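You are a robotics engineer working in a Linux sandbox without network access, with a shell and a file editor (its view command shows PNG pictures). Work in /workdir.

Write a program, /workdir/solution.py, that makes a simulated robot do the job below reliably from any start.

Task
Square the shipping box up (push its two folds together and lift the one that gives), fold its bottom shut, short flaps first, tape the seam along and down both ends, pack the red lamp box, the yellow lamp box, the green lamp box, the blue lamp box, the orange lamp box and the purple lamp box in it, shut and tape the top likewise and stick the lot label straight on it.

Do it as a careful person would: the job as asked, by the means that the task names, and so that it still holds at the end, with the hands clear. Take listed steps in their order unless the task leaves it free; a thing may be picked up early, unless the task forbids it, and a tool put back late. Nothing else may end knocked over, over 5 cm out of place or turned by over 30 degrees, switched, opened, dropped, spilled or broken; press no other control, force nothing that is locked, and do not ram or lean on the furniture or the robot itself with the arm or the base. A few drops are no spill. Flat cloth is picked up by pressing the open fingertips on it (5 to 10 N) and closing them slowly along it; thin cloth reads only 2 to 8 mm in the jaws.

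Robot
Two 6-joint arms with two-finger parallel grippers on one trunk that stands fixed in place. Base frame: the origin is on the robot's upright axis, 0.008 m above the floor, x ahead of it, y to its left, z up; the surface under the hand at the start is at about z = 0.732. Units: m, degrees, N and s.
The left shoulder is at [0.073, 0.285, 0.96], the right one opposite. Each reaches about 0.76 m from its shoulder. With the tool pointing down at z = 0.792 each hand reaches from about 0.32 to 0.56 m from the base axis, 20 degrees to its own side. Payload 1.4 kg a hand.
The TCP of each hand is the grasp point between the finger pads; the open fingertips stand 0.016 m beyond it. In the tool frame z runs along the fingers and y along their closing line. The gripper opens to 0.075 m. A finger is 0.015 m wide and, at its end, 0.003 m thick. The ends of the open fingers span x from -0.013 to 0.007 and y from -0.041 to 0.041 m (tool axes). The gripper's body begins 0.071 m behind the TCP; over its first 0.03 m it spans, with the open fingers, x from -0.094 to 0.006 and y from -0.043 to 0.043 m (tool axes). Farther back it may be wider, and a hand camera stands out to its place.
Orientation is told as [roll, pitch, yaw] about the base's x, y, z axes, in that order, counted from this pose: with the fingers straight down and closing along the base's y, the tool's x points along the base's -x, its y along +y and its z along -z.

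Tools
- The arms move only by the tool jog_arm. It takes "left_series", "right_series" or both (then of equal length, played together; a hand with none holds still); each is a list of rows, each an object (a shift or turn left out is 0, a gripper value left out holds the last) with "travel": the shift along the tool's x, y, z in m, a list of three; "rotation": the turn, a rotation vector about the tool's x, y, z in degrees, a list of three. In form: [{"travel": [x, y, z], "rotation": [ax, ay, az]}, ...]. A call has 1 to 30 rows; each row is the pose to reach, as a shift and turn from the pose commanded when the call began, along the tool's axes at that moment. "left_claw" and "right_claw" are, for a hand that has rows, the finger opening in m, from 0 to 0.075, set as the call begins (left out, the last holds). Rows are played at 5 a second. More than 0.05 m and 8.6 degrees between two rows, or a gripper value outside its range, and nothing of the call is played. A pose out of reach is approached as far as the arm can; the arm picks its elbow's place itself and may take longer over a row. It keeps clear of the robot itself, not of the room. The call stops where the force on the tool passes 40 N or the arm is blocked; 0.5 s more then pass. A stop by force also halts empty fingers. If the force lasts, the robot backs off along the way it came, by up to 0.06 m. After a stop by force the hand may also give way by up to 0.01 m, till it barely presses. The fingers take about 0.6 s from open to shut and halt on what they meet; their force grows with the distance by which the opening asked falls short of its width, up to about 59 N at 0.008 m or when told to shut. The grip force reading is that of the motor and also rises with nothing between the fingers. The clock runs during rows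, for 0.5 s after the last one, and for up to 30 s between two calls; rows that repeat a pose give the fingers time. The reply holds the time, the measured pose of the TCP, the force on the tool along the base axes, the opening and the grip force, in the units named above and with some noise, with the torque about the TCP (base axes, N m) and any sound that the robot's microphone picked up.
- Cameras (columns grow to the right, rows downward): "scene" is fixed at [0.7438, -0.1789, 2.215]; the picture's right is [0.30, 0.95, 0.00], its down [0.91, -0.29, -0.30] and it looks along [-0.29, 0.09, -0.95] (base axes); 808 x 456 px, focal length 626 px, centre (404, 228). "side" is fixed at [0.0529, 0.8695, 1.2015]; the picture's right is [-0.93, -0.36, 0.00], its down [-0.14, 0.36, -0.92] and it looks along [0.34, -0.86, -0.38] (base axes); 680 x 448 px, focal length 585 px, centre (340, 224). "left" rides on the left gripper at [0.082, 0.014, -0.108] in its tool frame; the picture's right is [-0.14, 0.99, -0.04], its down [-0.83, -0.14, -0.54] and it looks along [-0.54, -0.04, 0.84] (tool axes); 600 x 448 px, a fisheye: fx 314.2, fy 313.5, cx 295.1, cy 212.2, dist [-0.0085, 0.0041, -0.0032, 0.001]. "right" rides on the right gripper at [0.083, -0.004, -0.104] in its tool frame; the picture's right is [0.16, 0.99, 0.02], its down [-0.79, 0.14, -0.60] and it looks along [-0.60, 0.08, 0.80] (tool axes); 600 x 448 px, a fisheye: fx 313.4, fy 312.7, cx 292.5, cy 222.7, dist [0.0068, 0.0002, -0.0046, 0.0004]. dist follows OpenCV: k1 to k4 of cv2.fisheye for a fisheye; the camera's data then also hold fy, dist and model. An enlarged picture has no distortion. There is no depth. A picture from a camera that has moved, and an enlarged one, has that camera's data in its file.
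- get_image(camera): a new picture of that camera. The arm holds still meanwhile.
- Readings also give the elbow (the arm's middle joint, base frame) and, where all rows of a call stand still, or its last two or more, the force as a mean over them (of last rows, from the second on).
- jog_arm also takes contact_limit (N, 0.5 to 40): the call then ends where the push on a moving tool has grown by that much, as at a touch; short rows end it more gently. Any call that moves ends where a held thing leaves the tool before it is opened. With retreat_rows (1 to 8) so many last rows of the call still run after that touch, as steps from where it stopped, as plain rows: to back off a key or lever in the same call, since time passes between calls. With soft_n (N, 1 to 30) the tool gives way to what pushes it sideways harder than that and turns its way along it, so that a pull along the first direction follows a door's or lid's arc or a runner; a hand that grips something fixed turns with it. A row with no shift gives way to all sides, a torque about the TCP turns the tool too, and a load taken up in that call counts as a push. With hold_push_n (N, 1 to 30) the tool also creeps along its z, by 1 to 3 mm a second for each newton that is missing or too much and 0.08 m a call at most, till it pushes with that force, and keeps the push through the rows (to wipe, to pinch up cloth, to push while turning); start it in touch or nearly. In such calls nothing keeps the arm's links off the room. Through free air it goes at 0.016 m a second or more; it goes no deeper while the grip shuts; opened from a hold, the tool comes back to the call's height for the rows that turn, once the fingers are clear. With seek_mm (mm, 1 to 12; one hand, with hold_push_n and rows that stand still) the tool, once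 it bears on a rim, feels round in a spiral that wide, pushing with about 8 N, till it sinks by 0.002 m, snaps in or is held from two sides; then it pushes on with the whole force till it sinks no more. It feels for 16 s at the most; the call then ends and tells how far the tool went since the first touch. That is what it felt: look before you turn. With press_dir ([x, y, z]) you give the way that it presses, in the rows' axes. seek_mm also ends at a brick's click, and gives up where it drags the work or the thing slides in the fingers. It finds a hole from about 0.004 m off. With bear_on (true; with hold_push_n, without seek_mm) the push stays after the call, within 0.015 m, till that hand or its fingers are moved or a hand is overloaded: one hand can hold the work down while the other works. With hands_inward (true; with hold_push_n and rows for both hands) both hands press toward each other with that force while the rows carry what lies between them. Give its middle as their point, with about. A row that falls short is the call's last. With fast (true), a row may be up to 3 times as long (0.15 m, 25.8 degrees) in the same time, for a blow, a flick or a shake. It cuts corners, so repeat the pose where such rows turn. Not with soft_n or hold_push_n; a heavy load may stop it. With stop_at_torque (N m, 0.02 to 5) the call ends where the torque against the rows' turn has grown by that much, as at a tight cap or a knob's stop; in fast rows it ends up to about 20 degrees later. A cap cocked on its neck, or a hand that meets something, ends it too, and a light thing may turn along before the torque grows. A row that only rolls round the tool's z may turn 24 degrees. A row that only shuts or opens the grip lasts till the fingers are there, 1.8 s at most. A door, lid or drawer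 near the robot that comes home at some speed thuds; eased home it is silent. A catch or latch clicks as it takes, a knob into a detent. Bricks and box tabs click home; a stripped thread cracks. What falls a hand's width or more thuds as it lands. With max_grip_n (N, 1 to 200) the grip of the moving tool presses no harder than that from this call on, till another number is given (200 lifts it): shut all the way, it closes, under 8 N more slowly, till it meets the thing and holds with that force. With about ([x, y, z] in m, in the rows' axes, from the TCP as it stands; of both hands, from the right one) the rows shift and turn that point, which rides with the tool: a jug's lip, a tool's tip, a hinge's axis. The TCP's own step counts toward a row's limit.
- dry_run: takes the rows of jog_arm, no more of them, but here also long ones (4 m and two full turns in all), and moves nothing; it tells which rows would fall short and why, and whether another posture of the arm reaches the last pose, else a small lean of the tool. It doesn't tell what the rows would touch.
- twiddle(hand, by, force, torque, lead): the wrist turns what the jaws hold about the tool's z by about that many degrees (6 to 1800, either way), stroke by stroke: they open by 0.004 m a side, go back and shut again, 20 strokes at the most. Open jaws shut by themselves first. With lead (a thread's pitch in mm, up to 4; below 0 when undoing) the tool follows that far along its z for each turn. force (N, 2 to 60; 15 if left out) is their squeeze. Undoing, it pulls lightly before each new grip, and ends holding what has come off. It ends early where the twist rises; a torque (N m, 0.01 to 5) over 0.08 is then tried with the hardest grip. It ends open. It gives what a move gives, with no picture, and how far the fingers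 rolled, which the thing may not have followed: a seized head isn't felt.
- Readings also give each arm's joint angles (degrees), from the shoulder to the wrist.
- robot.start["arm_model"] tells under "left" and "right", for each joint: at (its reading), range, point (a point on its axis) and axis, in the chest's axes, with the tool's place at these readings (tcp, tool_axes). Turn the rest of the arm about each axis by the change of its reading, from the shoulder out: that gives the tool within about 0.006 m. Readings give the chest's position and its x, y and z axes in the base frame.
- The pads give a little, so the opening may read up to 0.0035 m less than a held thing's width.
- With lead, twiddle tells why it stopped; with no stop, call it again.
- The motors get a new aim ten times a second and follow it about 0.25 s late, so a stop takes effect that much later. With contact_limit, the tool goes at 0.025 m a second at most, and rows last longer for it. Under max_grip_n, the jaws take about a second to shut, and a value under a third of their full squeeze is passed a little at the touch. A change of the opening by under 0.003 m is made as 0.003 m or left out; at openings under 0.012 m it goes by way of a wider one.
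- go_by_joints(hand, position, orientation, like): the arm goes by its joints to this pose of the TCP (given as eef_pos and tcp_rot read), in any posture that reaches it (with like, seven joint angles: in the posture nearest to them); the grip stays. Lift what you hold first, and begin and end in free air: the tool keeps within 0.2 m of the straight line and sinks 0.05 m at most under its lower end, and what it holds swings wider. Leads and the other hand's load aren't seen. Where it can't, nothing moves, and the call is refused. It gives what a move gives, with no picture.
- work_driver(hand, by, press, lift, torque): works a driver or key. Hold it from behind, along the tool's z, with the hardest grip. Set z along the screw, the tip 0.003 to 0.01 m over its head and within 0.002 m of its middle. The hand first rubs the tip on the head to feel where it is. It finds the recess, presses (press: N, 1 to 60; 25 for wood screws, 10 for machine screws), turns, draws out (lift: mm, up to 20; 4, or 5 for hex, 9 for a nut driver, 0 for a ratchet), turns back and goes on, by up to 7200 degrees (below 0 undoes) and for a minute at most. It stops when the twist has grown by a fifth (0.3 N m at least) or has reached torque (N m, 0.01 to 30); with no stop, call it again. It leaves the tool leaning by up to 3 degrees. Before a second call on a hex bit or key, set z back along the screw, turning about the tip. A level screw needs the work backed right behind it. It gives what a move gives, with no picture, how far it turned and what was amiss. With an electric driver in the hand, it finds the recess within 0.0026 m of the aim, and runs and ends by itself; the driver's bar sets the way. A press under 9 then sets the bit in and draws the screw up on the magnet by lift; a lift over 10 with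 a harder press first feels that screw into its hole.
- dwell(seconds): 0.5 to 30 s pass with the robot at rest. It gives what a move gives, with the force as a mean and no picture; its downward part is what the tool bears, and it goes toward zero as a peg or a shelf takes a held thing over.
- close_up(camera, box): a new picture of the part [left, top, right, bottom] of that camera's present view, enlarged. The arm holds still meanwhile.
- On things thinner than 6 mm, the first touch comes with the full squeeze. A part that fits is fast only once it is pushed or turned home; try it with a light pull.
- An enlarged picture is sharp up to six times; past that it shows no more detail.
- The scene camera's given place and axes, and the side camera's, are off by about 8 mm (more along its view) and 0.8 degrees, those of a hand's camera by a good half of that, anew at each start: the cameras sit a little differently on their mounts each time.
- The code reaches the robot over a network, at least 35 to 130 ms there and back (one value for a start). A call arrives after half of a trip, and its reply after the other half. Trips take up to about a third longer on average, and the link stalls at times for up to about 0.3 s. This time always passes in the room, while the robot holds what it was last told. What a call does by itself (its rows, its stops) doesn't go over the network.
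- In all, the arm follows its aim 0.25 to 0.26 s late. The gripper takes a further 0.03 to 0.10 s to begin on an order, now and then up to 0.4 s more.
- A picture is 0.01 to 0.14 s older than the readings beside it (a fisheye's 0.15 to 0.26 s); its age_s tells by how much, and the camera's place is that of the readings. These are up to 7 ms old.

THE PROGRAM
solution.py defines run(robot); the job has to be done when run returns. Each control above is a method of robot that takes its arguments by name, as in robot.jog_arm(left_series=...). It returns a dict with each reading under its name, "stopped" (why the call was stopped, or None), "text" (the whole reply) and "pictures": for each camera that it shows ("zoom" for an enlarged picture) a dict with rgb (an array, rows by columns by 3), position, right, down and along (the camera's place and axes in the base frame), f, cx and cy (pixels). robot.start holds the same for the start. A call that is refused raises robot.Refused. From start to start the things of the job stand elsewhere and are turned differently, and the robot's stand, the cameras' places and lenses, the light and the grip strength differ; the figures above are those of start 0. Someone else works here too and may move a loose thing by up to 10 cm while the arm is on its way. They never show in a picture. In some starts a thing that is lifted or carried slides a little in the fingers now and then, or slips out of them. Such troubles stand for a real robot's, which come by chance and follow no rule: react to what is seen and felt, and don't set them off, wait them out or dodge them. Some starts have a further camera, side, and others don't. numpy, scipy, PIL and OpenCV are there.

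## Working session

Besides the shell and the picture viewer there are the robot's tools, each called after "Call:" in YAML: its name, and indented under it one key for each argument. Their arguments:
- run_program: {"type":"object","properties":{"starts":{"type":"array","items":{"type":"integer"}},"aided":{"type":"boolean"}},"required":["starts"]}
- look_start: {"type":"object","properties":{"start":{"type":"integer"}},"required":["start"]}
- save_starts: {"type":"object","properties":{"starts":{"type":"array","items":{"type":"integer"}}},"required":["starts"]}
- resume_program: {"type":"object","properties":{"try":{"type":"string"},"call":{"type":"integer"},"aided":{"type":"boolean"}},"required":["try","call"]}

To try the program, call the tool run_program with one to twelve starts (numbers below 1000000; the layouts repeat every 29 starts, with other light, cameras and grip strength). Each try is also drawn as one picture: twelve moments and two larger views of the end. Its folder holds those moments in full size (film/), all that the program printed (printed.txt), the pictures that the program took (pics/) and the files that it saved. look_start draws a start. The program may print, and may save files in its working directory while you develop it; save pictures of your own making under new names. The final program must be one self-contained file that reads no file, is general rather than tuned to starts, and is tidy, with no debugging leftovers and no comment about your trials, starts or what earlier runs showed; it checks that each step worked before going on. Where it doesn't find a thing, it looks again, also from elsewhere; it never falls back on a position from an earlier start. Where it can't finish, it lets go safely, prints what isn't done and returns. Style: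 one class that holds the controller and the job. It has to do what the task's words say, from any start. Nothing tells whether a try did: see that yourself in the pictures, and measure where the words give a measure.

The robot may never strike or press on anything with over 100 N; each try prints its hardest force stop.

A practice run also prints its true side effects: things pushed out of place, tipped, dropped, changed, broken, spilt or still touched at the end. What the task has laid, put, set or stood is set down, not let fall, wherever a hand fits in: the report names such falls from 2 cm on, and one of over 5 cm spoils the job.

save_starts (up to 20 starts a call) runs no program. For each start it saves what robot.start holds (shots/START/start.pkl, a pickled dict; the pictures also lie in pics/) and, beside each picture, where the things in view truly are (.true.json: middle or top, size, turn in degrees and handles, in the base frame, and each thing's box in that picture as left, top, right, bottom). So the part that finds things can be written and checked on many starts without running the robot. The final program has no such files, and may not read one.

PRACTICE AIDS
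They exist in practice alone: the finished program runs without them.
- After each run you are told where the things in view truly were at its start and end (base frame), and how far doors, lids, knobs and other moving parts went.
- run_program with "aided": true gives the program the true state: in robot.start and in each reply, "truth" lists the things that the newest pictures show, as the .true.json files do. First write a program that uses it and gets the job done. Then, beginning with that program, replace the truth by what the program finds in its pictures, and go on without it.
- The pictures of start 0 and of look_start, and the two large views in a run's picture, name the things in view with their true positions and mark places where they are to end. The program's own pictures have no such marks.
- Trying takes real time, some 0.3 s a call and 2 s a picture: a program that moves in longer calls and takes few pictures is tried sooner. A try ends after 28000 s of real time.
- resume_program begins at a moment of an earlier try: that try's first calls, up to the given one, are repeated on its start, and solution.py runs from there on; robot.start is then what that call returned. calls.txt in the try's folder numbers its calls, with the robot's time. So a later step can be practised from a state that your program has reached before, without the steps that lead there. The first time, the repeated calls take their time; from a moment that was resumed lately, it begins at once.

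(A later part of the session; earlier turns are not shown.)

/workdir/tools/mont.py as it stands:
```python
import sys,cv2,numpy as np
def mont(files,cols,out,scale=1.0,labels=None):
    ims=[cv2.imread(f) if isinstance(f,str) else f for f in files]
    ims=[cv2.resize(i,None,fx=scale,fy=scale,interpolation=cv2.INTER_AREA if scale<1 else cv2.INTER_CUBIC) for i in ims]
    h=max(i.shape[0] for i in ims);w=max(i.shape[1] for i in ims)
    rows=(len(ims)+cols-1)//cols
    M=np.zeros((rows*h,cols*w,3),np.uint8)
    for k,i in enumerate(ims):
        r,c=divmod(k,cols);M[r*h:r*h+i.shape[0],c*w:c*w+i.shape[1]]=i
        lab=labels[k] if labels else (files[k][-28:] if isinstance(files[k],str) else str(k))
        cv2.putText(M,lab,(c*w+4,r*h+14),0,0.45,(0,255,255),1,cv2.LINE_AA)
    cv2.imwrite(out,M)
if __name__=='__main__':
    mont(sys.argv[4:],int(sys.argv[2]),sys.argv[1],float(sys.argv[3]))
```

View /workdir/view/a.png

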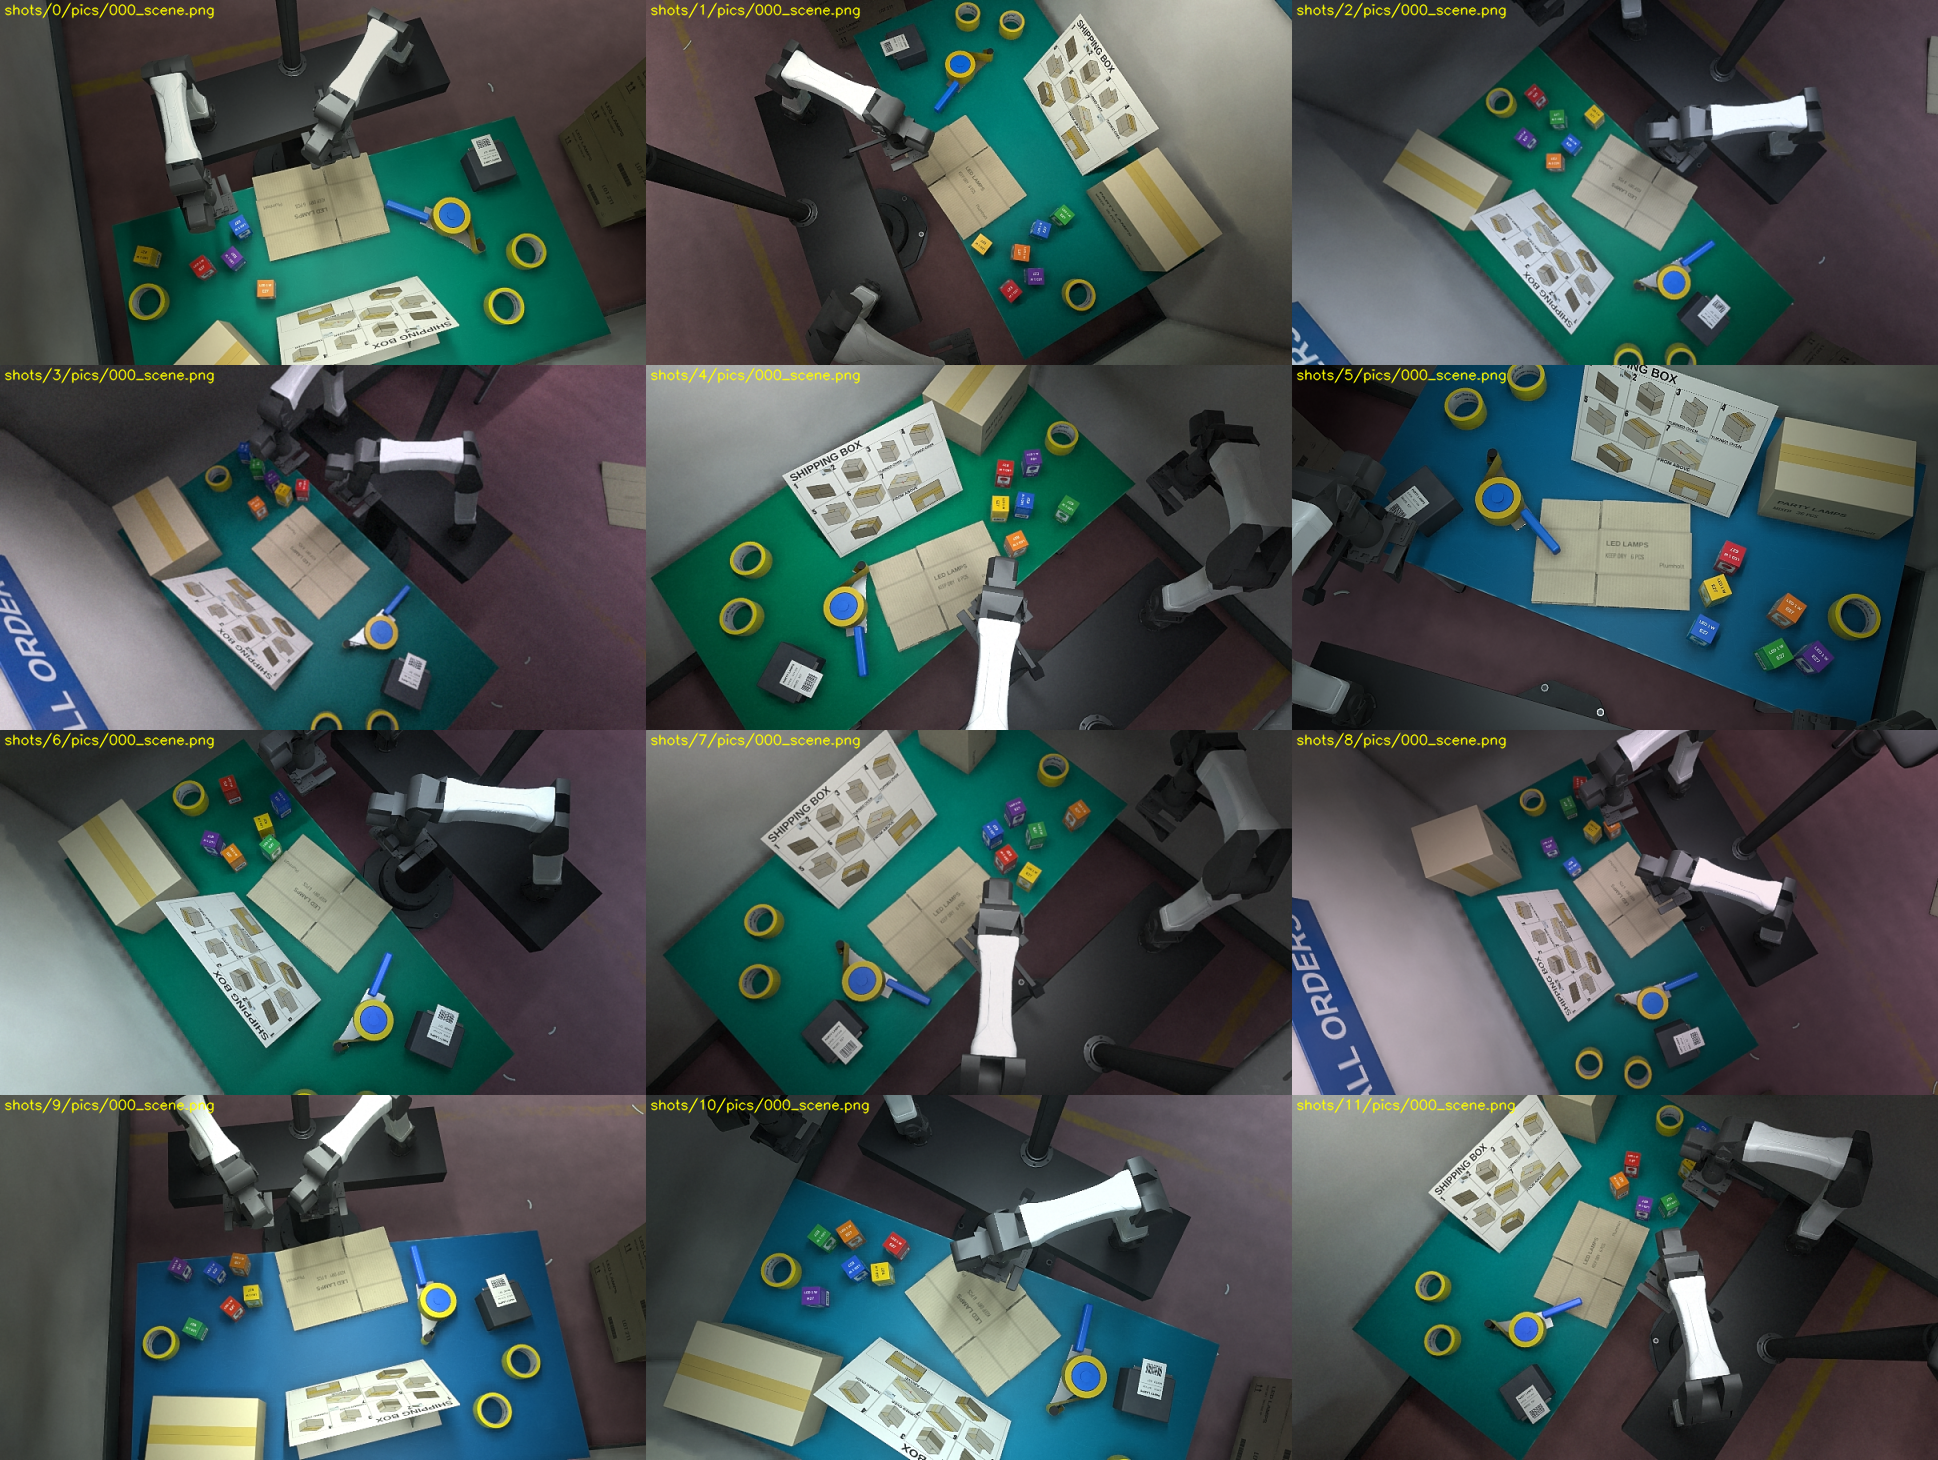

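```bash
cd /workdir && cat > tools/truth.py <<'E'
import json,pickle,numpy as np,os
def truth(s):
    T={}
    for c in ['scene','left','right','side']:
        f=f'/workdir/shots/{s}/pics/000_{c}.true.json'
        if os.path.exists(f):
            for t in json.load(open(f))['things']: T[t['name']]=t
    return T
def start(s): return pickle.load(open(f'/workdir/shots/{s}/start.pkl','rb'))
E
python3 - <<'E'
import sys; sys.path.insert(0,'/workdir/tools')
from truth import *
names=set()
for s in range(40):
    T=truth(s); names|=set(T); S=start(s)
    b=T.get('shipping box',{});l=T.get('lot label',{})
    print(s,b.get('centre'),b.get('size'),b.get('yaw'),'|',l.get('centre'),l.get('yaw'),'|',T['red lamp box']['size'],'side' in S['pictures'],S['left_eef_pos'],S['right_eef_pos'],S['pictures']['scene']['position'],S['pictures']['scene']['f'])
print(sorted(names))
for k,v in truth(4).items(): print(v)
E
```

```text
0 [0.376, 0.024, 0.733] [0.22, 0.111, 0.004] -95.0 | [0.386, 0.468, 0.806] -91.0 | [0.044, 0.044, 0.085] True [0.2723, 0.0081, 0.9795] [0.3119, -0.3334, 0.9801] [ 0.7438 -0.1789  2.215 ] 626.4
1 [0.448, 0.016, 0.74] [0.22, 0.111, 0.004] -78.0 | [0.416, 0.466, 0.813] -91.0 | [0.048, 0.048, 0.083] True [0.2738, 0.0161, 0.9855] [0.1982, -0.5255, 0.9848] [ 0.347  -0.3421  1.9062] 434.6
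2 [0.429, 0.145, 0.745] [0.22, 0.111, 0.004] -77.0 | [0.554, 0.525, 0.818] -90.0 | [0.048, 0.048, 0.084] True [0.2631, 0.0715, 0.9911] [0.2379, -0.4905, 1.0115] [0.5657 0.0934 1.9293] 418.2
3 [0.472, 0.069, 0.735] [0.22, 0.111, 0.004] -88.0 | [0.499, 0.501, 0.808] -67.0 | [0.046, 0.046, 0.088] True [0.2699, 0.0233, 0.9844] [0.3194, -0.2322, 0.984] [0.694  0.2964 1.8581] 396.8
4 None None None | [0.504, 0.481, 0.821] -62.0 | [0.047, 0.047, 0.084] True [0.2657, 0.0518, 0.9963] [0.2326, -0.4953, 0.9921] [0.2345 0.1757 1.9071] 516.8
5 [0.518, -0.016, 0.752] [0.22, 0.111, 0.004] -78.0 | [0.497, 0.397, 0.825] -123.0 | [0.047, 0.047, 0.085] True [0.3102, 0.3002, 0.9983] [0.172, -0.5317, 0.9985] [ 0.1921 -0.1998  1.8917] 626.4
6 None None None | [0.488, 0.412, 0.809] -63.0 | [0.045, 0.045, 0.086] True [0.2748, -0.0024, 0.9844] [0.325, -0.2931, 0.9834] [0.6857 0.137  1.8476] 465.3
7 None None None | [0.403, 0.465, 0.821] -85.0 | [0.046, 0.046, 0.086] True [0.2707, 0.0434, 0.9961] [0.2301, -0.4971, 0.9952] [0.2244 0.1678 1.8905] 494.1
8 [0.373, 0.03, 0.749] [0.22, 0.111, 0.004] -80.0 | [0.443, 0.488, 0.822] -97.0 | [0.047, 0.047, 0.083] True [0.2733, 0.0223, 0.994] [0.2805, -0.2781, 0.9933] [0.5266 0.137  1.926 ] 390.7
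9 [0.418, 0.145, 0.733] [0.22, 0.111, 0.004] -81.0 | [0.544, 0.537, 0.806] -80.0 | [0.045, 0.045, 0.087] True [0.2723, 0.0311, 0.9823] [0.291, -0.1625, 1.0119] [ 0.902  -0.0129  2.243 ] 626.4
10 [0.419, 0.146, 0.734] [0.22, 0.111, 0.004] -112.0 | [0.335, 0.534, 0.808] -76.0 | [0.046, 0.046, 0.085] True [0.264, 0.0603, 0.9808] [0.2287, -0.5023, 0.9797] [0.5028 0.0938 1.9214] 534.8
11 [0.525, 0.162, 0.736] [0.22, 0.111, 0.004] -76.0 | [0.405, 0.54, 0.809] -106.0 | [0.048, 0.048, 0.085] True [0.2632, 0.0717, 0.9828] [0.3247, -0.2246, 0.9824] [0.283  0.2656 1.8813] 444.7
12 [0.465, 0.079, 0.735] [0.22, 0.111, 0.004] -85.0 | [0.468, 0.44, 0.809] -95.0 | [0.045, 0.045, 0.084] True [0.2689, 0.053, 1.015] [0.2021, -0.5166, 0.9808] [ 0.086  -0.354   2.1705] 626.4
13 [0.492, 0.159, 0.733] [0.22, 0.111, 0.004] -84.0 | [0.495, 0.534, 0.806] -66.0 | [0.047, 0.047, 0.081] True [0.2713, 0.0408, 1.0022] [0.2334, -0.4942, 1.0124] [0.225  0.2159 1.9164] 573.1
14 [0.521, -0.067, 0.739] [0.22, 0.111, 0.004] -90.0 | [0.502, 0.366, 0.812] -84.0 | [0.047, 0.047, 0.086] True [0.3052, 0.3011, 1.0093] [0.2713, -0.2872, 1.009] [ 0.207  -0.1423  1.8826] 626.4
15 [0.545, -0.013, 0.743] [0.22, 0.111, 0.004] -109.0 | [0.59, 0.384, 0.816] -104.0 | [0.046, 0.046, 0.086] True [0.2721, -0.0202, 0.9915] [0.2677, -0.2909, 0.9901] [ 0.2928 -0.286   1.8716] 388.8
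16 [0.458, 0.165, 0.748] [0.22, 0.111, 0.004] -70.0 | [0.361, 0.6, 0.821] -93.0 | [0.045, 0.045, 0.087] True [0.2995, 0.148, 0.9965] [0.2535, -0.4713, 0.995] [0.1483 0.2889 1.9107] 438.4
17 None None None | [0.462, 0.494, 0.82] -90.0 | [0.045, 0.045, 0.083] True [0.2601, 0.0821, 0.9923] [0.3162, -0.2362, 0.9917] [ 0.2812 -0.043   1.8931] 560.6
18 [0.55, 0.106, 0.75] [0.22, 0.111, 0.004] -106.0 | [0.476, 0.53, 0.823] -75.0 | [0.046, 0.046, 0.085] True [0.2726, 0.0463, 0.997] [0.2268, -0.4997, 0.996] [0.2296 0.2046 1.9146] 592.6
19 None None None | [0.392, 0.461, 0.819] -93.0 | [0.046, 0.046, 0.083] True [0.2736, 0.02, 0.9915] [0.3037, -0.3374, 0.9914] [0.2138 0.2212 1.8561] 444.2
20 [0.417, 0.18, 0.747] [0.22, 0.111, 0.004] -86.0 | [0.336, 0.556, 0.82] -88.0 | [0.046, 0.046, 0.082] True [0.2621, 0.0828, 0.9907] [0.2544, -0.4692, 0.9889] [0.0249 0.364  2.1881] 626.4
21 [0.452, 0.175, 0.739] [0.22, 0.111, 0.004] -85.0 | [0.471, 0.555, 0.812] -73.0 | [0.047, 0.047, 0.087] True [0.2653, 0.0741, 0.9864] [0.2859, -0.1732, 1.0102] [0.6075 0.0549 2.2374] 626.4
22 None None None | [0.41, 0.549, 0.809] -83.0 | [0.045, 0.045, 0.087] True [0.3107, 0.122, 0.9852] [0.2531, -0.4771, 0.9841] [0.7097 0.1012 2.2571] 626.4
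23 [0.568, 0.148, 0.751] [0.22, 0.111, 0.004] -121.0 | [0.531, 0.581, 0.824] -98.0 | [0.045, 0.045, 0.085] True [0.3055, 0.1335, 0.9975] [0.2579, -0.4701, 0.9966] [ 0.1387 -0.325   2.2174] 626.4
24 None None None | [0.44, 0.53, 0.822] -79.0 | [0.046, 0.046, 0.087] True [0.2707, 0.0447, 0.9978] [0.3295, -0.2195, 0.9973] [0.7364 0.0225 2.2411] 626.4
25 None None None | [0.382, 0.511, 0.819] -81.0 | [0.047, 0.047, 0.086] True [0.2685, 0.0565, 0.9941] [0.2304, -0.4978, 1.0149] [ 0.5273 -0.0345  1.9053] 423.0
26 [0.467, 0.145, 0.738] [0.22, 0.111, 0.004] -88.0 | [0.41, 0.568, 0.811] -86.0 | [0.048, 0.048, 0.085] True [0.265, 0.0665, 0.9852] [0.3324, -0.2124, 0.9849] [0.1408 0.2042 1.885 ] 626.4
27 None None None | [0.357, 0.53, 0.806] -109.0 | [0.047, 0.047, 0.086] True [0.2682, 0.0566, 0.981] [0.2854, -0.1736, 1.0119] [ 0.5785 -0.0134  1.8965] 626.4
28 None None None | [0.405, 0.457, 0.805] -112.0 | [0.046, 0.046, 0.087] True [0.2716, 0.0101, 1.005] [0.2809, -0.2775, 1.0122] [ 0.5933 -0.1332  1.9233] 582.0
29 [0.376, 0.024, 0.733] [0.22, 0.111, 0.004] -95.0 | [0.386, 0.468, 0.806] -91.0 | [0.044, 0.044, 0.085] True [0.2719, -0.0042, 0.9796] [0.3307, -0.3983, 0.9799] [ 0.7556 -0.0564  1.8448] 571.3
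30 [0.448, 0.016, 0.74] [0.22, 0.111, 0.004] -78.0 | [0.416, 0.466, 0.813] -91.0 | [0.048, 0.048, 0.083] True [0.2713, 0.0027, 0.9864] [0.1986, -0.5258, 0.9848] [ 0.2755 -0.2322  1.926 ] 452.1
31 [0.429, 0.145, 0.745] [0.22, 0.111, 0.004] -77.0 | [0.554, 0.525, 0.818] -90.0 | [0.048, 0.048, 0.084] True [0.2662, 0.0642, 0.9908] [0.3217, -0.2291, 0.991] [0.6886 0.2124 1.8655] 415.9
32 [0.472, 0.069, 0.735] [0.22, 0.111, 0.004] -88.0 | [0.499, 0.501, 0.808] -67.0 | [0.046, 0.046, 0.088] True [0.2687, 0.0363, 0.9839] [0.2952, -0.2623, 1.0239] [ 0.6702 -0.1548  1.8971] 588.2
33 [0.511, 0.119, 0.747] [0.22, 0.111, 0.004] -106.0 | [0.504, 0.481, 0.821] -62.0 | [0.047, 0.047, 0.084] True [0.2659, 0.0514, 1.0175] [0.234, -0.4987, 0.9925] [0.1882 0.0374 1.9099] 611.9
34 [0.518, -0.016, 0.752] [0.22, 0.111, 0.004] -78.0 | [0.498, 0.397, 0.825] -123.0 | [0.047, 0.047, 0.085] True [0.3104, 0.3001, 0.9982] [0.2873, -0.2716, 0.9981] [-0.0265 -0.297   2.1767] 626.4
35 [0.498, -0.001, 0.736] [0.22, 0.111, 0.004] -81.0 | [0.488, 0.412, 0.809] -63.0 | [0.045, 0.045, 0.086] True [0.2741, 0.0154, 0.9842] [0.2967, -0.2955, 0.9832] [ 0.0577 -0.3607  2.1469] 626.4
36 None None None | [0.403, 0.465, 0.821] -85.0 | [0.046, 0.046, 0.086] True [0.2687, 0.0551, 0.9961] [0.2303, -0.4972, 0.9952] [0.168  0.2282 1.8601] 491.0
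37 [0.373, 0.03, 0.749] [0.22, 0.111, 0.004] -80.0 | [0.443, 0.488, 0.822] -97.0 | [0.047, 0.047, 0.083] True [0.2723, -0.0143, 0.9947] [0.2774, -0.2812, 0.9935] [ 0.6676 -0.2367  1.8733] 541.9
38 [0.418, 0.145, 0.733] [0.22, 0.111, 0.004] -81.0 | [0.544, 0.537, 0.806] -80.0 | [0.045, 0.045, 0.087] True [0.2686, 0.0517, 0.9824] [0.3244, -0.2244, 0.9817] [0.7285 0.2709 1.9108] 422.9
39 [0.419, 0.146, 0.734] [0.22, 0.111, 0.004] -112.0 | [0.335, 0.534, 0.808] -76.0 | [0.046, 0.046, 0.085] True [0.2677, 0.0388, 0.9805] [0.2284, -0.5023, 0.9794] [0.7506 0.0069 1.8554] 626.4
['blue lamp box', 'blue tape gun', 'green lamp box', 'label feeder', 'lot label', 'orange lamp box', 'packing tape roll', 'purple lamp box', 'red lamp box', 'shipping box', 'shipping box back bottom flap', 'shipping box back top flap', 'shipping box back wall', 'shipping box front bottom flap', 'shipping box front top flap', 'shipping box inside', 'shipping box left bottom flap', 'shipping box left top flap', 'shipping box left wall', 'shipping box right bottom flap', 'shipping box right top flap', 'shipping box right wall', 'yellow lamp box']
{'name': 'red lamp box', 'centre': [0.634, -0.303, 0.788], 'size': [0.047, 0.047, 0.084], 'yaw': 45.0, 'tilt': 0, 'foot_top_z': [0.746, 0.83], 'box': [298, 206, 326, 249]}
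{'name': 'shipping box inside', 'top': [0.464, 0.133, 0.824], 'size': [0.208, 0.138], 'yaw': -106.0}
{'name': 'yellow lamp box', 'centre': [0.554, -0.217, 0.788], 'size': [0.047, 0.047, 0.084], 'yaw': 139.0, 'tilt': 0, 'foot_top_z': [0.746, 0.83], 'box': [323, 215, 354, 261]}
{'name': 'green lamp box', 'centre': [0.428, -0.367, 0.788], 'size': [0.047, 0.047, 0.084], 'yaw': 16.0, 'tilt': 0, 'foot_top_z': [0.746, 0.83], 'box': [396, 205, 421, 246]}
{'name': 'blue lamp box', 'centre': [0.517, -0.28, 0.788], 'size': [0.047, 0.047, 0.084], 'yaw': -49.0, 'tilt': 0, 'foot_top_z': [0.746, 0.83], 'box': [347, 210, 377, 255]}
{'name': 'orange lamp box', 'centre': [0.439, -0.18, 0.788], 'size': [0.047, 0.047, 0.084], 'yaw': 75.0, 'tilt': 0, 'foot_top_z': [0.746, 0.83], 'box': [375, 221, 407, 269]}
{'name': 'purple lamp box', 'centre': [0.609, -0.391, 0.788], 'size': [0.047, 0.047, 0.084], 'yaw': -122.0, 'tilt': 0, 'foot_top_z': [0.746, 0.83], 'box': [318, 200, 346, 217]}
{'name': 'lot label', 'centre': [0.504, 0.481, 0.821], 'size': [0.06, 0.09, 0.0], 'yaw': -62.0, 'tilt': 0, 'foot_top_z': [0.82, 0.822], 'box': [177, 359, 277, 398]}
{'name': 'shipping box back bottom flap', 'centre': [0.38, 0.001, 0.757], 'handles': [[0.341, -0.025, 0.757]], 'moves': 'turns', 'axis': [-0.28, -0.96, 0.0], 'pivot': [0.416, -0.009, 0.757], 'now': 0.0, 'shut_open': [90.0, 0.0], 'box': [362, 272, 453, 317]}
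{'name': 'shipping box right bottom flap', 'centre': [0.374, -0.034, 0.75], 'handles': [[0.352, -0.003, 0.749]], 'moves': 'turns', 'axis': [0.28, 0.96, -0.03], 'pivot': [0.41, -0.044, 0.75], 'now': -0.0, 'shut_open': [90.0, 0.0], 'box': [419, 283, 448, 307]}
{'name': 'shipping box front bottom flap', 'centre': [0.421, 0.145, 0.747], 'handles': [[0.402, 0.188, 0.747]], 'moves': 'turns', 'axis': [0.28, 0.96, 0.0], 'pivot': [0.458, 0.135, 0.747], 'now': 0.0, 'shut_open': [90.0, 0.0], 'box': [312, 307, 422, 360]}
{'name': 'shipping box back wall', 'centre': [0.47, -0.025, 0.757], 'moves': 'turns', 'axis': [-0.96, 0.28, 0.0], 'pivot': [0.44, -0.131, 0.755], 'now': 178.0, 'shut_open': [90.0, 0.0], 'box': [299, 263, 415, 308]}
{'name': 'shipping box left bottom flap', 'centre': [0.434, 0.178, 0.754], 'handles': [[0.399, 0.163, 0.755]], 'moves': 'turns', 'axis': [-0.28, -0.96, 0.03], 'pivot': [0.471, 0.167, 0.754], 'now': 0.0, 'shut_open': [90.0, 0.0], 'box': [309, 308, 403, 357]}
{'name': 'shipping box right wall', 'centre': [0.46, -0.059, 0.75], 'moves': 'turns', 'axis': [-0.96, 0.28, 0.0], 'pivot': [0.481, 0.014, 0.749], 'now': 2.0, 'shut_open': [90.0, 0.0]}
{'name': 'shipping box left wall', 'centre': [0.521, 0.153, 0.754], 'moves': 'turns', 'axis': [-0.96, 0.28, 0.0], 'pivot': [0.5, 0.081, 0.755], 'now': 2.0, 'shut_open': [90.0, 0.0], 'box': [257, 297, 358, 346]}
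{'name': 'shipping box back top flap', 'centre': [0.56, -0.051, 0.757], 'handles': [[0.589, -0.059, 0.757]], 'moves': 'turns', 'axis': [0.28, 0.96, 0.0], 'pivot': [0.523, -0.04, 0.757], 'now': 0.0, 'shut_open': [90.0, 0.0], 'box': [263, 258, 360, 297]}
```

```bash
cd /workdir && python3 - <<'E'
import sys; sys.path.insert(0,'/workdir/tools')
from truth import *
seen={}
for s in range(40):
    T=truth(s)
    for n in ['blue tape gun','label feeder','packing tape roll','shipping box front top flap','shipping box left top flap','shipping box right top flap']:
        if n in T and seen.get(n,0)<(12 if 'gun' in n else 2):
            seen[n]=seen.get(n,0)+1; print(s,T[n])
E
cat > solution.py <<'E'
import numpy as np, cv2
def run(robot):
    r=robot.start
    if 'truth' in r: print(r['truth'])
    for name,cam,box in [('leaf','side',[60,60,300,270]),('gun','side',[60,250,290,370]),('lab','side',[60,320,250,448]),('gun2','scene',[470,230,630,330]),('lab2','scene',[560,155,660,250]),('box','side',[250,190,470,330])]:
        r=robot.close_up(camera=cam,box=box)
        p=r['pictures']['zoom']
        print(name,{k:v for k,v in p.items() if k!='rgb'},p['rgb'].shape)
        print(r['text'])
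        if 'truth' in r: print([t['name'] for t in r['truth']] if isinstance(r['truth'],list) else r['truth'].keys())
E
```

```text
1 {'name': 'shipping box left top flap', 'centre': [0.529, 0.069, 0.746], 'handles': [[0.558, 0.075, 0.746]], 'moves': 'turns', 'axis': [-0.2, 0.98, -0.03], 'pivot': [0.491, 0.061, 0.746], 'now': 0.0, 'shut_open': [90.0, 0.0], 'box': [286, 232, 342, 280]}
3 {'name': 'shipping box left top flap', 'centre': [0.561, 0.107, 0.741], 'handles': [[0.591, 0.107, 0.741]], 'moves': 'turns', 'axis': [-0.03, 1.0, -0.03], 'pivot': [0.523, 0.106, 0.741], 'now': 0.0, 'shut_open': [90.0, 0.0], 'box': [283, 262, 348, 293]}
5 {'name': 'blue tape gun', 'centre': [0.568, 0.17, 0.779], 'size': [0.307, 0.125, 0.058], 'yaw': 55.0, 'tilt': 0, 'foot_top_z': [0.75, 0.808], 'handles': [[0.529, 0.083, 0.779]], 'box': [221, 185, 273, 255]}
5 {'name': 'label feeder', 'centre': [0.529, 0.377, 0.787], 'size': [0.12, 0.118, 0.075], 'yaw': -123.0, 'tilt': 0, 'foot_top_z': [0.75, 0.825], 'box': [142, 179, 149, 218]}
5 {'name': 'packing tape roll', 'centre': [0.52, -0.652, 0.772], 'size': [0.098, 0.098, 0.044], 'yaw': 31.0, 'tilt': 0, 'foot_top_z': [0.75, 0.794], 'box': [628, 350, 680, 427]}
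6 {'name': 'shipping box front top flap', 'centre': [0.591, 0.015, 0.736], 'handles': [[0.62, 0.019, 0.736]], 'moves': 'turns', 'axis': [0.16, -0.99, 0.0], 'pivot': [0.553, 0.008, 0.736], 'now': 0.0, 'shut_open': [90.0, 0.0]}
7 {'name': 'shipping box front top flap', 'centre': [0.59, 0.125, 0.748], 'handles': [[0.619, 0.125, 0.748]], 'moves': 'turns', 'axis': [0.01, -1.0, 0.0], 'pivot': [0.551, 0.124, 0.748], 'now': 0.0, 'shut_open': [90.0, 0.0], 'box': [209, 242, 278, 279]}
12 {'name': 'packing tape roll', 'centre': [0.503, -0.576, 0.757], 'size': [0.099, 0.099, 0.047], 'yaw': -43.0, 'tilt': 0, 'foot_top_z': [0.734, 0.781], 'box': [348, 207, 372, 233]}
14 {'name': 'blue tape gun', 'centre': [0.497, 0.184, 0.766], 'size': [0.307, 0.125, 0.058], 'yaw': -6.0, 'tilt': 0, 'foot_top_z': [0.737, 0.795], 'handles': [[0.402, 0.177, 0.766]], 'box': [177, 164, 325, 213]}
14 {'name': 'label feeder', 'centre': [0.54, 0.369, 0.775], 'size': [0.12, 0.118, 0.075], 'yaw': -84.0, 'tilt': 0, 'foot_top_z': [0.737, 0.812], 'box': [186, 135, 257, 185]}
25 {'name': 'shipping box right top flap', 'centre': [0.486, -0.062, 0.748], 'handles': [[0.516, -0.065, 0.748]], 'moves': 'turns', 'axis': [-0.1, -0.99, 0.03], 'pivot': [0.448, -0.058, 0.748], 'now': -0.0, 'shut_open': [90.0, 0.0]}
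28 {'name': 'blue tape gun', 'centre': [0.404, 0.244, 0.759], 'size': [0.307, 0.125, 0.058], 'yaw': 6.0, 'tilt': 0, 'foot_top_z': [0.73, 0.788], 'handles': [[0.313, 0.218, 0.759]], 'box': [151, 218, 236, 263]}
34 {'name': 'blue tape gun', 'centre': [0.568, 0.17, 0.779], 'size': [0.307, 0.125, 0.058], 'yaw': 55.0, 'tilt': 0, 'foot_top_z': [0.75, 0.808], 'handles': [[0.529, 0.083, 0.779]], 'box': [232, 142, 292, 209]}
36 {'name': 'blue tape gun', 'centre': [0.467, 0.311, 0.775], 'size': [0.307, 0.125, 0.058], 'yaw': 23.0, 'tilt': 0, 'foot_top_z': [0.746, 0.804], 'handles': [[0.388, 0.259, 0.775]], 'box': [173, 280, 375, 368]}
```

Call:
run_program:
  starts: [0]
  aided: true

```text
start 0: the program ran to its end; ended at 1 s after 6 calls; force stops 0; side effects: none; picture: runs/003_start0/film.png
truly, at the start (base frame, m): shipping box middle [0.376, 0.024, 0.733], turned -95.0 degrees; red lamp box middle [0.451, -0.425, 0.774], turned 109.0 degrees; shipping box inside top [0.327, 0.028, 0.81], turned -95.0 degrees; yellow lamp box middle [0.371, -0.567, 0.774], turned -118.0 degrees; green lamp box middle [0.291, -0.366, 0.774], turned -100.0 degrees; blue lamp box middle [0.374, -0.293, 0.774], turned -75.0 degrees; orange lamp box middle [0.566, -0.272, 0.774], turned 73.0 degrees; purple lamp box middle [0.455, -0.336, 0.774], turned -155.0 degrees; lot label middle [0.386, 0.468, 0.806], turned -91.0 degrees; shipping box front bottom flap middle [0.283, 0.032, 0.733], turned to 0.0 degrees (shut 90.0, open 0.0); shipping box left bottom flap middle [0.289, 0.066, 0.74], turned to 0.0 degrees (shut 90.0, open 0.0); shipping box back bottom flap middle [0.271, -0.118, 0.742], turned to 0.0 degrees (shut 90.0, open 0.0); shipping box left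 wall middle [0.379, 0.059, 0.74], turned to 2.0 degrees (shut 90.0, open 0.0); shipping box back wall middle [0.364, -0.125, 0.742], turned to 178.0 degrees (shut 90.0, open 0.0); shipping box right bottom flap middle [0.272, -0.153, 0.736], turned to -0.0 degrees (shut 90.0, open 0.0); shipping box right wall middle [0.361, -0.16, 0.736], turned to 2.0 degrees (shut 90.0, open 0.0)
truly, at the end (base frame, m): shipping box middle [0.376, 0.024, 0.733], turned -95.0 degrees; red lamp box middle [0.451, -0.425, 0.774], turned 109.0 degrees; shipping box inside top [0.327, 0.028, 0.81], turned -95.0 degrees; yellow lamp box middle [0.371, -0.567, 0.774], turned -118.0 degrees; green lamp box middle [0.291, -0.366, 0.774], turned -100.0 degrees; blue lamp box middle [0.374, -0.293, 0.774], turned -75.0 degrees; orange lamp box middle [0.566, -0.272, 0.774], turned 73.0 degrees; purple lamp box middle [0.455, -0.336, 0.774], turned -155.0 degrees; lot label middle [0.386, 0.468, 0.806], turned -91.0 degrees; shipping box front bottom flap middle [0.283, 0.032, 0.733], turned to 0.0 degrees (shut 90.0, open 0.0); shipping box left bottom flap middle [0.289, 0.066, 0.74], turned to 0.0 degrees (shut 90.0, open 0.0); shipping box back bottom flap middle [0.271, -0.118, 0.742], turned to 0.0 degrees (shut 90.0, open 0.0); shipping box left wall middle [0.379, 0.059, 0.74], turned to 2.0 degrees (shut 90.0, open 0.0); shipping box back wall middle [0.364, -0.125, 0.742], turned to 178.0 degrees (shut 90.0, open 0.0); shipping box right bottom flap middle [0.272, -0.153, 0.736], turned to -0.0 degrees (shut 90.0, open 0.0); shipping box right wall middle [0.361, -0.16, 0.736], turned to 2.0 degrees (shut 90.0, open 0.0)
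truly, parts that move: shipping box front bottom flap turns from 90 (shut) to 0 (open) degrees: 0 at the start, 0 to 0 on the way, 0 at the end; shipping box left bottom flap turns from 90 (shut) to 0 (open) degrees: 0 at the start, 0 to 0 on the way, 0 at the end; shipping box back bottom flap turns from 90 (shut) to 0 (open) degrees: 0 at the start, 0 to 0 on the way, 0 at the end; shipping box left wall turns from 90 (shut) to 0 (open) degrees: 2 at the start, 2 to 2 on the way, 2 at the end; shipping box back wall turns from 90 (shut) to 0 (open) degrees: 178 at the start, 178 to 178 on the way, 178 at the end; shipping box right bottom flap turns from 90 (shut) to 0 (open) degrees: -0 at the start, -0 to -0 on the way, -0 at the end; shipping box right wall turns from 90 (shut) to 0 (open) degrees: 2 at the start, 2 to 2 on the way, 2 at the end
9, 'cx': 987.5, 'cy': -336.0, 'age_s': 0.051} (448, 680, 3)
3.50 times; it has an f, cx and cy of its own
['shipping box', 'red lamp box', 'shipping box inside', 'yellow lamp box', 'green lamp box', 'blue lamp box', 'orange lamp box', 'purple lamp box', 'lot label', 'shipping box front bottom flap', 'shipping box left bottom flap', 'shipping box back bottom flap', 'shipping box left wall', 'shipping box back wall', 'shipping box right bottom flap', 'shipping box right wall']
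gun2 {'position': array([ 0.7438, -0.1789,  2.215 ]), 'right': array([0.3038, 0.9527, 0.    ]), 'down': array([ 0.9088, -0.2898, -0.3002]), 'along': array([-0.286 ,  0.0912, -0.9539]), 'f': 2856.5, 'cx': -261.8, 'cy': -9.1, 'age_s': 0.03} (456, 808, 3)
4.56 times; it has an f, cx and cy of its own
['shipping box', 'red lamp box', 'shipping box inside', 'yellow lamp box', 'green lamp box', 'blue lamp box', 'orange lamp box', 'purple lamp box', 'lot label', 'shipping box front bottom flap', 'shipping box left bottom flap', 'shipping box back bottom flap', 'shipping box left wall', 'shipping box back wall', 'shipping box right bottom flap', 'shipping box right wall']
lab2 {'position': array([ 0.7438, -0.1789,  2.215 ]), 'right': array([0.3038, 0.9527, 0.    ]), 'down': array([ 0.9088, -0.2898, -0.3002]), 'along': array([-0.286 ,  0.0912, -0.9539]), 'f': 3006.8, 'cx': -584.8, 'cy': 350.4, 'age_s': 0.03} (456, 808, 3)
4.80 times; it has an f, cx and cy of its own
['shipping box', 'red lamp box', 'shipping box inside', 'yellow lamp box', 'green lamp box', 'blue lamp box', 'orange lamp box', 'purple lamp box', 'lot label', 'shipping box front bottom flap', 'shipping box left bottom flap', 'shipping box back bottom flap', 'shipping box left wall', 'shipping box back wall', 'shipping box right bottom flap', 'shipping box right wall']
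box {'position': array([0.0529, 0.8695, 1.2015]), 'right': array([-0.9311, -0.3649,  0.    ]), 'down': array([-0.1396,  0.3563, -0.9239]), 'along': array([ 0.3371, -0.8602, -0.3827]), 'f': 1808.6, 'cx': 278.2, 'cy': 112.7, 'age_s': 0.052} (448, 680, 3)
3.09 times; it has an f, cx and cy of its own
['shipping box', 'red lamp box', 'shipping box inside', 'yellow lamp box', 'green lamp box', 'blue lamp box', 'orange lamp box', 'purple lamp box', 'lot label', 'shipping box front bottom flap', 'shipping box left bottom flap', 'shipping box back bottom flap', 'shipping box left wall', 'shipping box back wall', 'shipping box right bottom flap', 'shipping box right wall']
```

```bash
cd /workdir && find runs | head -50; cat runs/003_start0/calls.txt; python3 tools/mont.py view/a.png 2 1.0 $(ls runs/003_start0/pics/*zoom*.png)
```

```text
runs
runs/003_start0
runs/003_start0/film
runs/003_start0/film/01_0s.png
runs/003_start0/film/06_1s.png
runs/003_start0/film/03_0s.png
runs/003_start0/film/08_1s.png
runs/003_start0/film/11_1s.png
runs/003_start0/film/02_0s.png
runs/003_start0/film/00_0s.png
runs/003_start0/film/04_0s.png
runs/003_start0/film/07_1s.png
runs/003_start0/film/10_1s.png
runs/003_start0/film/05_0s.png
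runs/003_start0/film/09_1s.png
runs/003_start0/calls.txt
runs/003_start0/solution.py
runs/003_start0/printed.txt
runs/003_start0/pics
runs/003_start0/pics/004_zoom.png
runs/003_start0/pics/000_scene.png
runs/003_start0/pics/003_zoom.json
runs/003_start0/pics/005_zoom.png
runs/003_start0/pics/000_left.json
runs/003_start0/pics/000_left.png
runs/003_start0/pics/002_zoom.json
runs/003_start0/pics/000_scene.json
runs/003_start0/pics/000_right.png
runs/003_start0/pics/001_zoom.png
runs/003_start0/pics/001_zoom.json
runs/003_start0/pics/006_zoom.json
runs/003_start0/pics/006_zoom.png
runs/003_start0/pics/004_zoom.json
runs/003_start0/pics/000_side.json
runs/003_start0/pics/003_zoom.png
runs/003_start0/pics/002_zoom.png
runs/003_start0/pics/005_zoom.json
runs/003_start0/pics/000_right.json
runs/003_start0/pics/000_side.png
runs/003_start0/film.png
1 0.1 s close_up
2 0.2 s close_up
3 0.3 s close_up
4 0.4 s close_up
5 0.5 s close_up
6 0.6 s close_up
```

View /workdir/view/a.png

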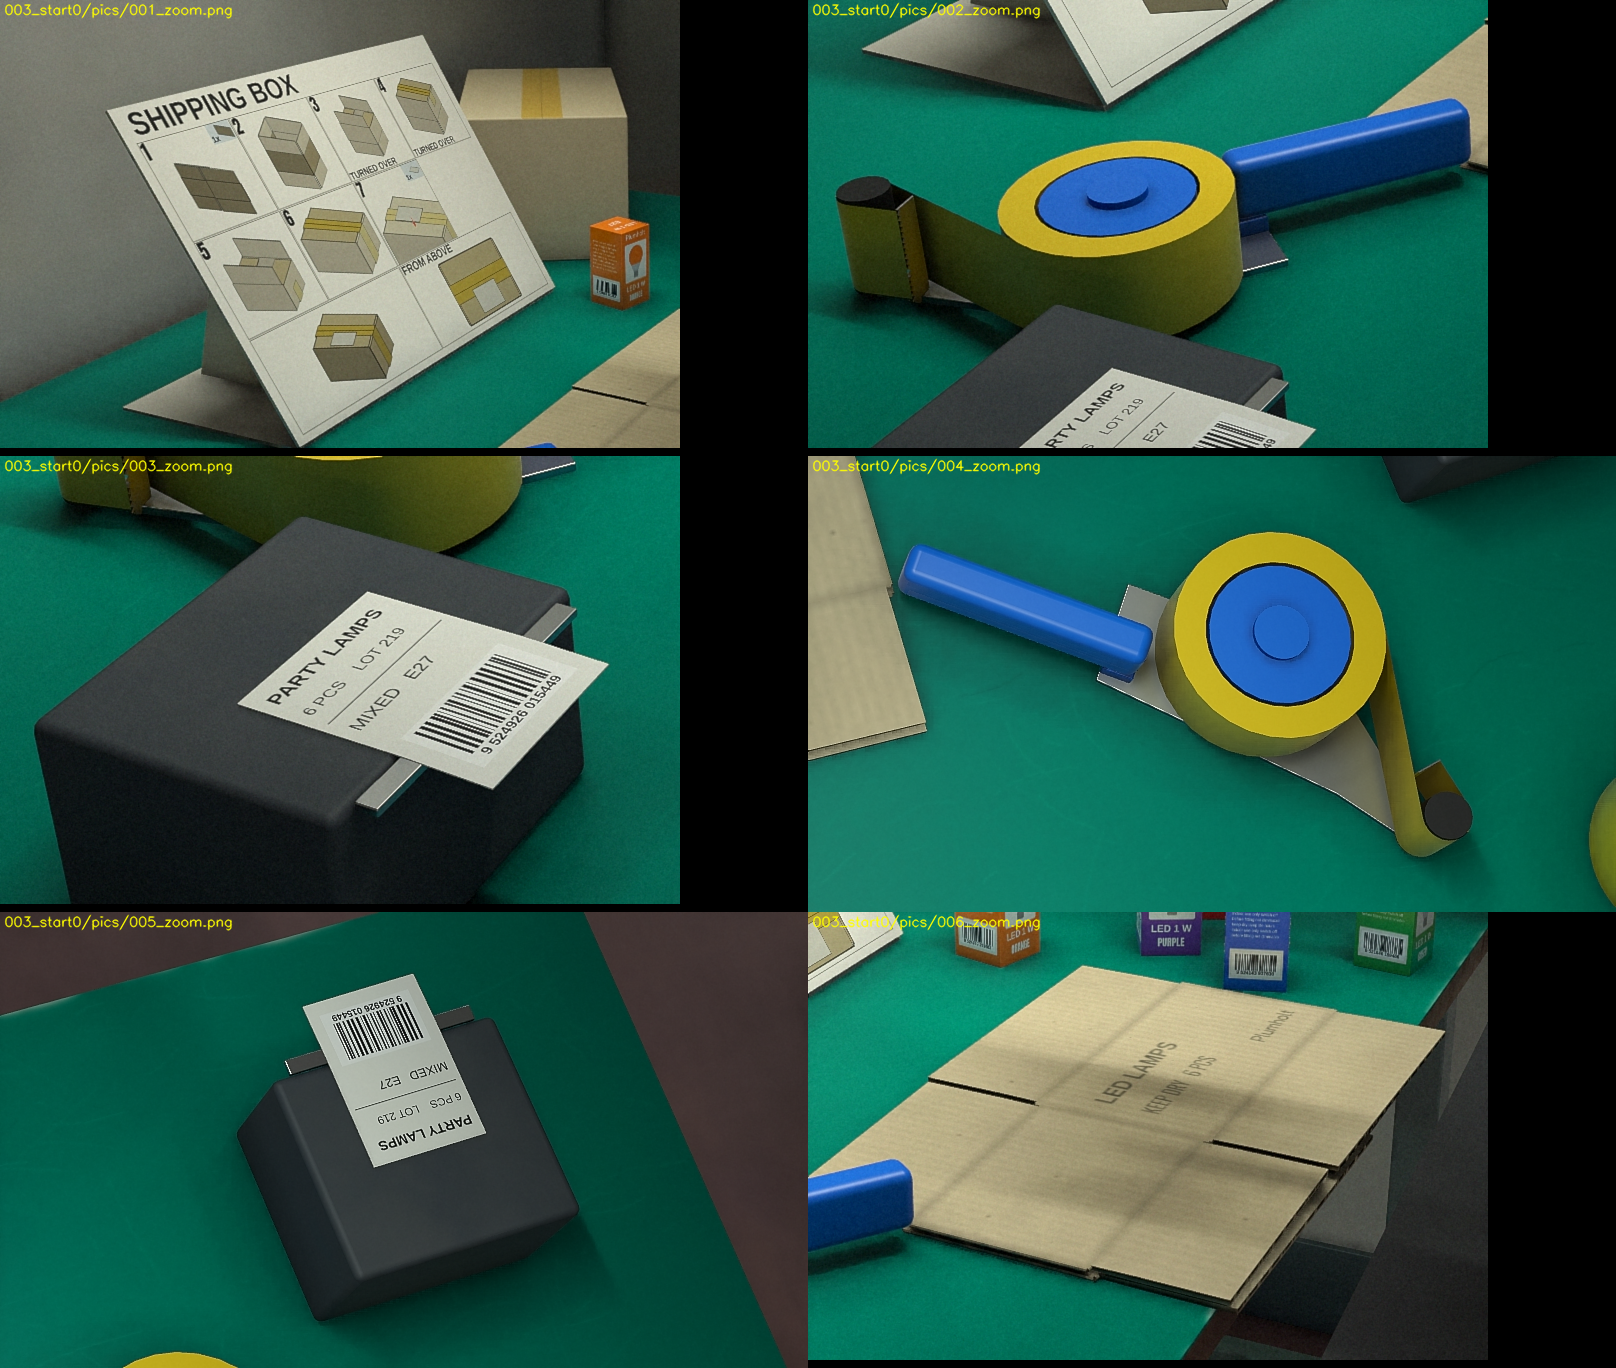

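```bash
cd /workdir && pip list 2>/dev/null | head -40; cat > solution.py <<'E'
import numpy as np, cv2
def run(robot):
    r=robot.start
    for name,cam,box in [('leaf','scene',[350,0,500,85]),('leaf','scene',[470,10,620,105]),('leaf','scene',[400,85,580,190]),('gun','side',[200,170,300,260]),('gun2','scene',[190,100,390,245])]:
        r=robot.close_up(camera=cam,box=box)
E
```

```text
(no output)
```

Call:
run_program:
  starts: [5]
  aided: true

```text
start 5: the program ran to its end; ended at 0 s after 5 calls; force stops 0; side effects: none; picture: runs/004_start5/film.png
truly, at the start (base frame, m): shipping box middle [0.518, -0.016, 0.752], turned -78.0 degrees; red lamp box middle [0.575, -0.354, 0.792], turned 81.0 degrees; shipping box inside top [0.47, -0.026, 0.828], turned -78.0 degrees; yellow lamp box middle [0.492, -0.336, 0.792], turned -145.0 degrees; green lamp box middle [0.386, -0.485, 0.792], turned -48.0 degrees; blue lamp box middle [0.397, -0.329, 0.792], turned -104.0 degrees; orange lamp box middle [0.488, -0.498, 0.792], turned -113.0 degrees; purple lamp box middle [0.401, -0.566, 0.792], turned -125.0 degrees; lot label middle [0.497, 0.397, 0.825], turned -123.0 degrees; label feeder middle [0.529, 0.377, 0.787], turned -123.0 degrees; blue tape gun middle [0.568, 0.17, 0.779], turned 55.0 degrees; shipping box left bottom flap middle [0.423, 0.0, 0.758], turned to 0.0 degrees (shut 90.0, open 0.0); shipping box left wall middle [0.511, 0.019, 0.758], turned to 2.0 degrees (shut 90.0, open 0.0); packing tape roll middle [0.52, -0.652, 0.772], turned 31.0 degrees; shipping box front bottom flap middle [0.426, -0.035, 0.752], turned to 0.0 degrees (shut 90.0, open 0.0)
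truly, at the end (base frame, m): shipping box middle [0.518, -0.016, 0.752], turned -78.0 degrees; red lamp box middle [0.575, -0.354, 0.792], turned 81.0 degrees; shipping box inside top [0.47, -0.026, 0.828], turned -78.0 degrees; yellow lamp box middle [0.492, -0.336, 0.792], turned -145.0 degrees; green lamp box middle [0.386, -0.485, 0.792], turned -48.0 degrees; blue lamp box middle [0.397, -0.329, 0.792], turned -104.0 degrees; orange lamp box middle [0.488, -0.498, 0.792], turned -113.0 degrees; purple lamp box middle [0.401, -0.566, 0.792], turned -125.0 degrees; lot label middle [0.497, 0.397, 0.825], turned -123.0 degrees; label feeder middle [0.529, 0.377, 0.787], turned -123.0 degrees; blue tape gun middle [0.568, 0.17, 0.779], turned 55.0 degrees; shipping box left bottom flap middle [0.423, 0.0, 0.758], turned to 0.0 degrees (shut 90.0, open 0.0); shipping box left wall middle [0.511, 0.019, 0.758], turned to 2.0 degrees (shut 90.0, open 0.0); packing tape roll middle [0.52, -0.652, 0.772], turned 31.0 degrees; shipping box front bottom flap middle [0.426, -0.035, 0.752], turned to 0.0 degrees (shut 90.0, open 0.0)
truly, parts that move: shipping box left bottom flap turns from 90 (shut) to 0 (open) degrees: 0 at the start, 0 to 0 on the way, 0 at the end; shipping box left wall turns from 90 (shut) to 0 (open) degrees: 2 at the start, 2 to 2 on the way, 2 at the end; shipping box front bottom flap turns from 90 (shut) to 0 (open) degrees: 0 at the start, 0 to 0 on the way, 0 at the end
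```

```bash
cd /workdir && d=$(ls -d runs/* | tail -1); python3 tools/mont.py view/a.png 2 1.0 $(ls $d/pics/*zoom*.png) $d/pics/000_side.png
```

```text
(no output)
```

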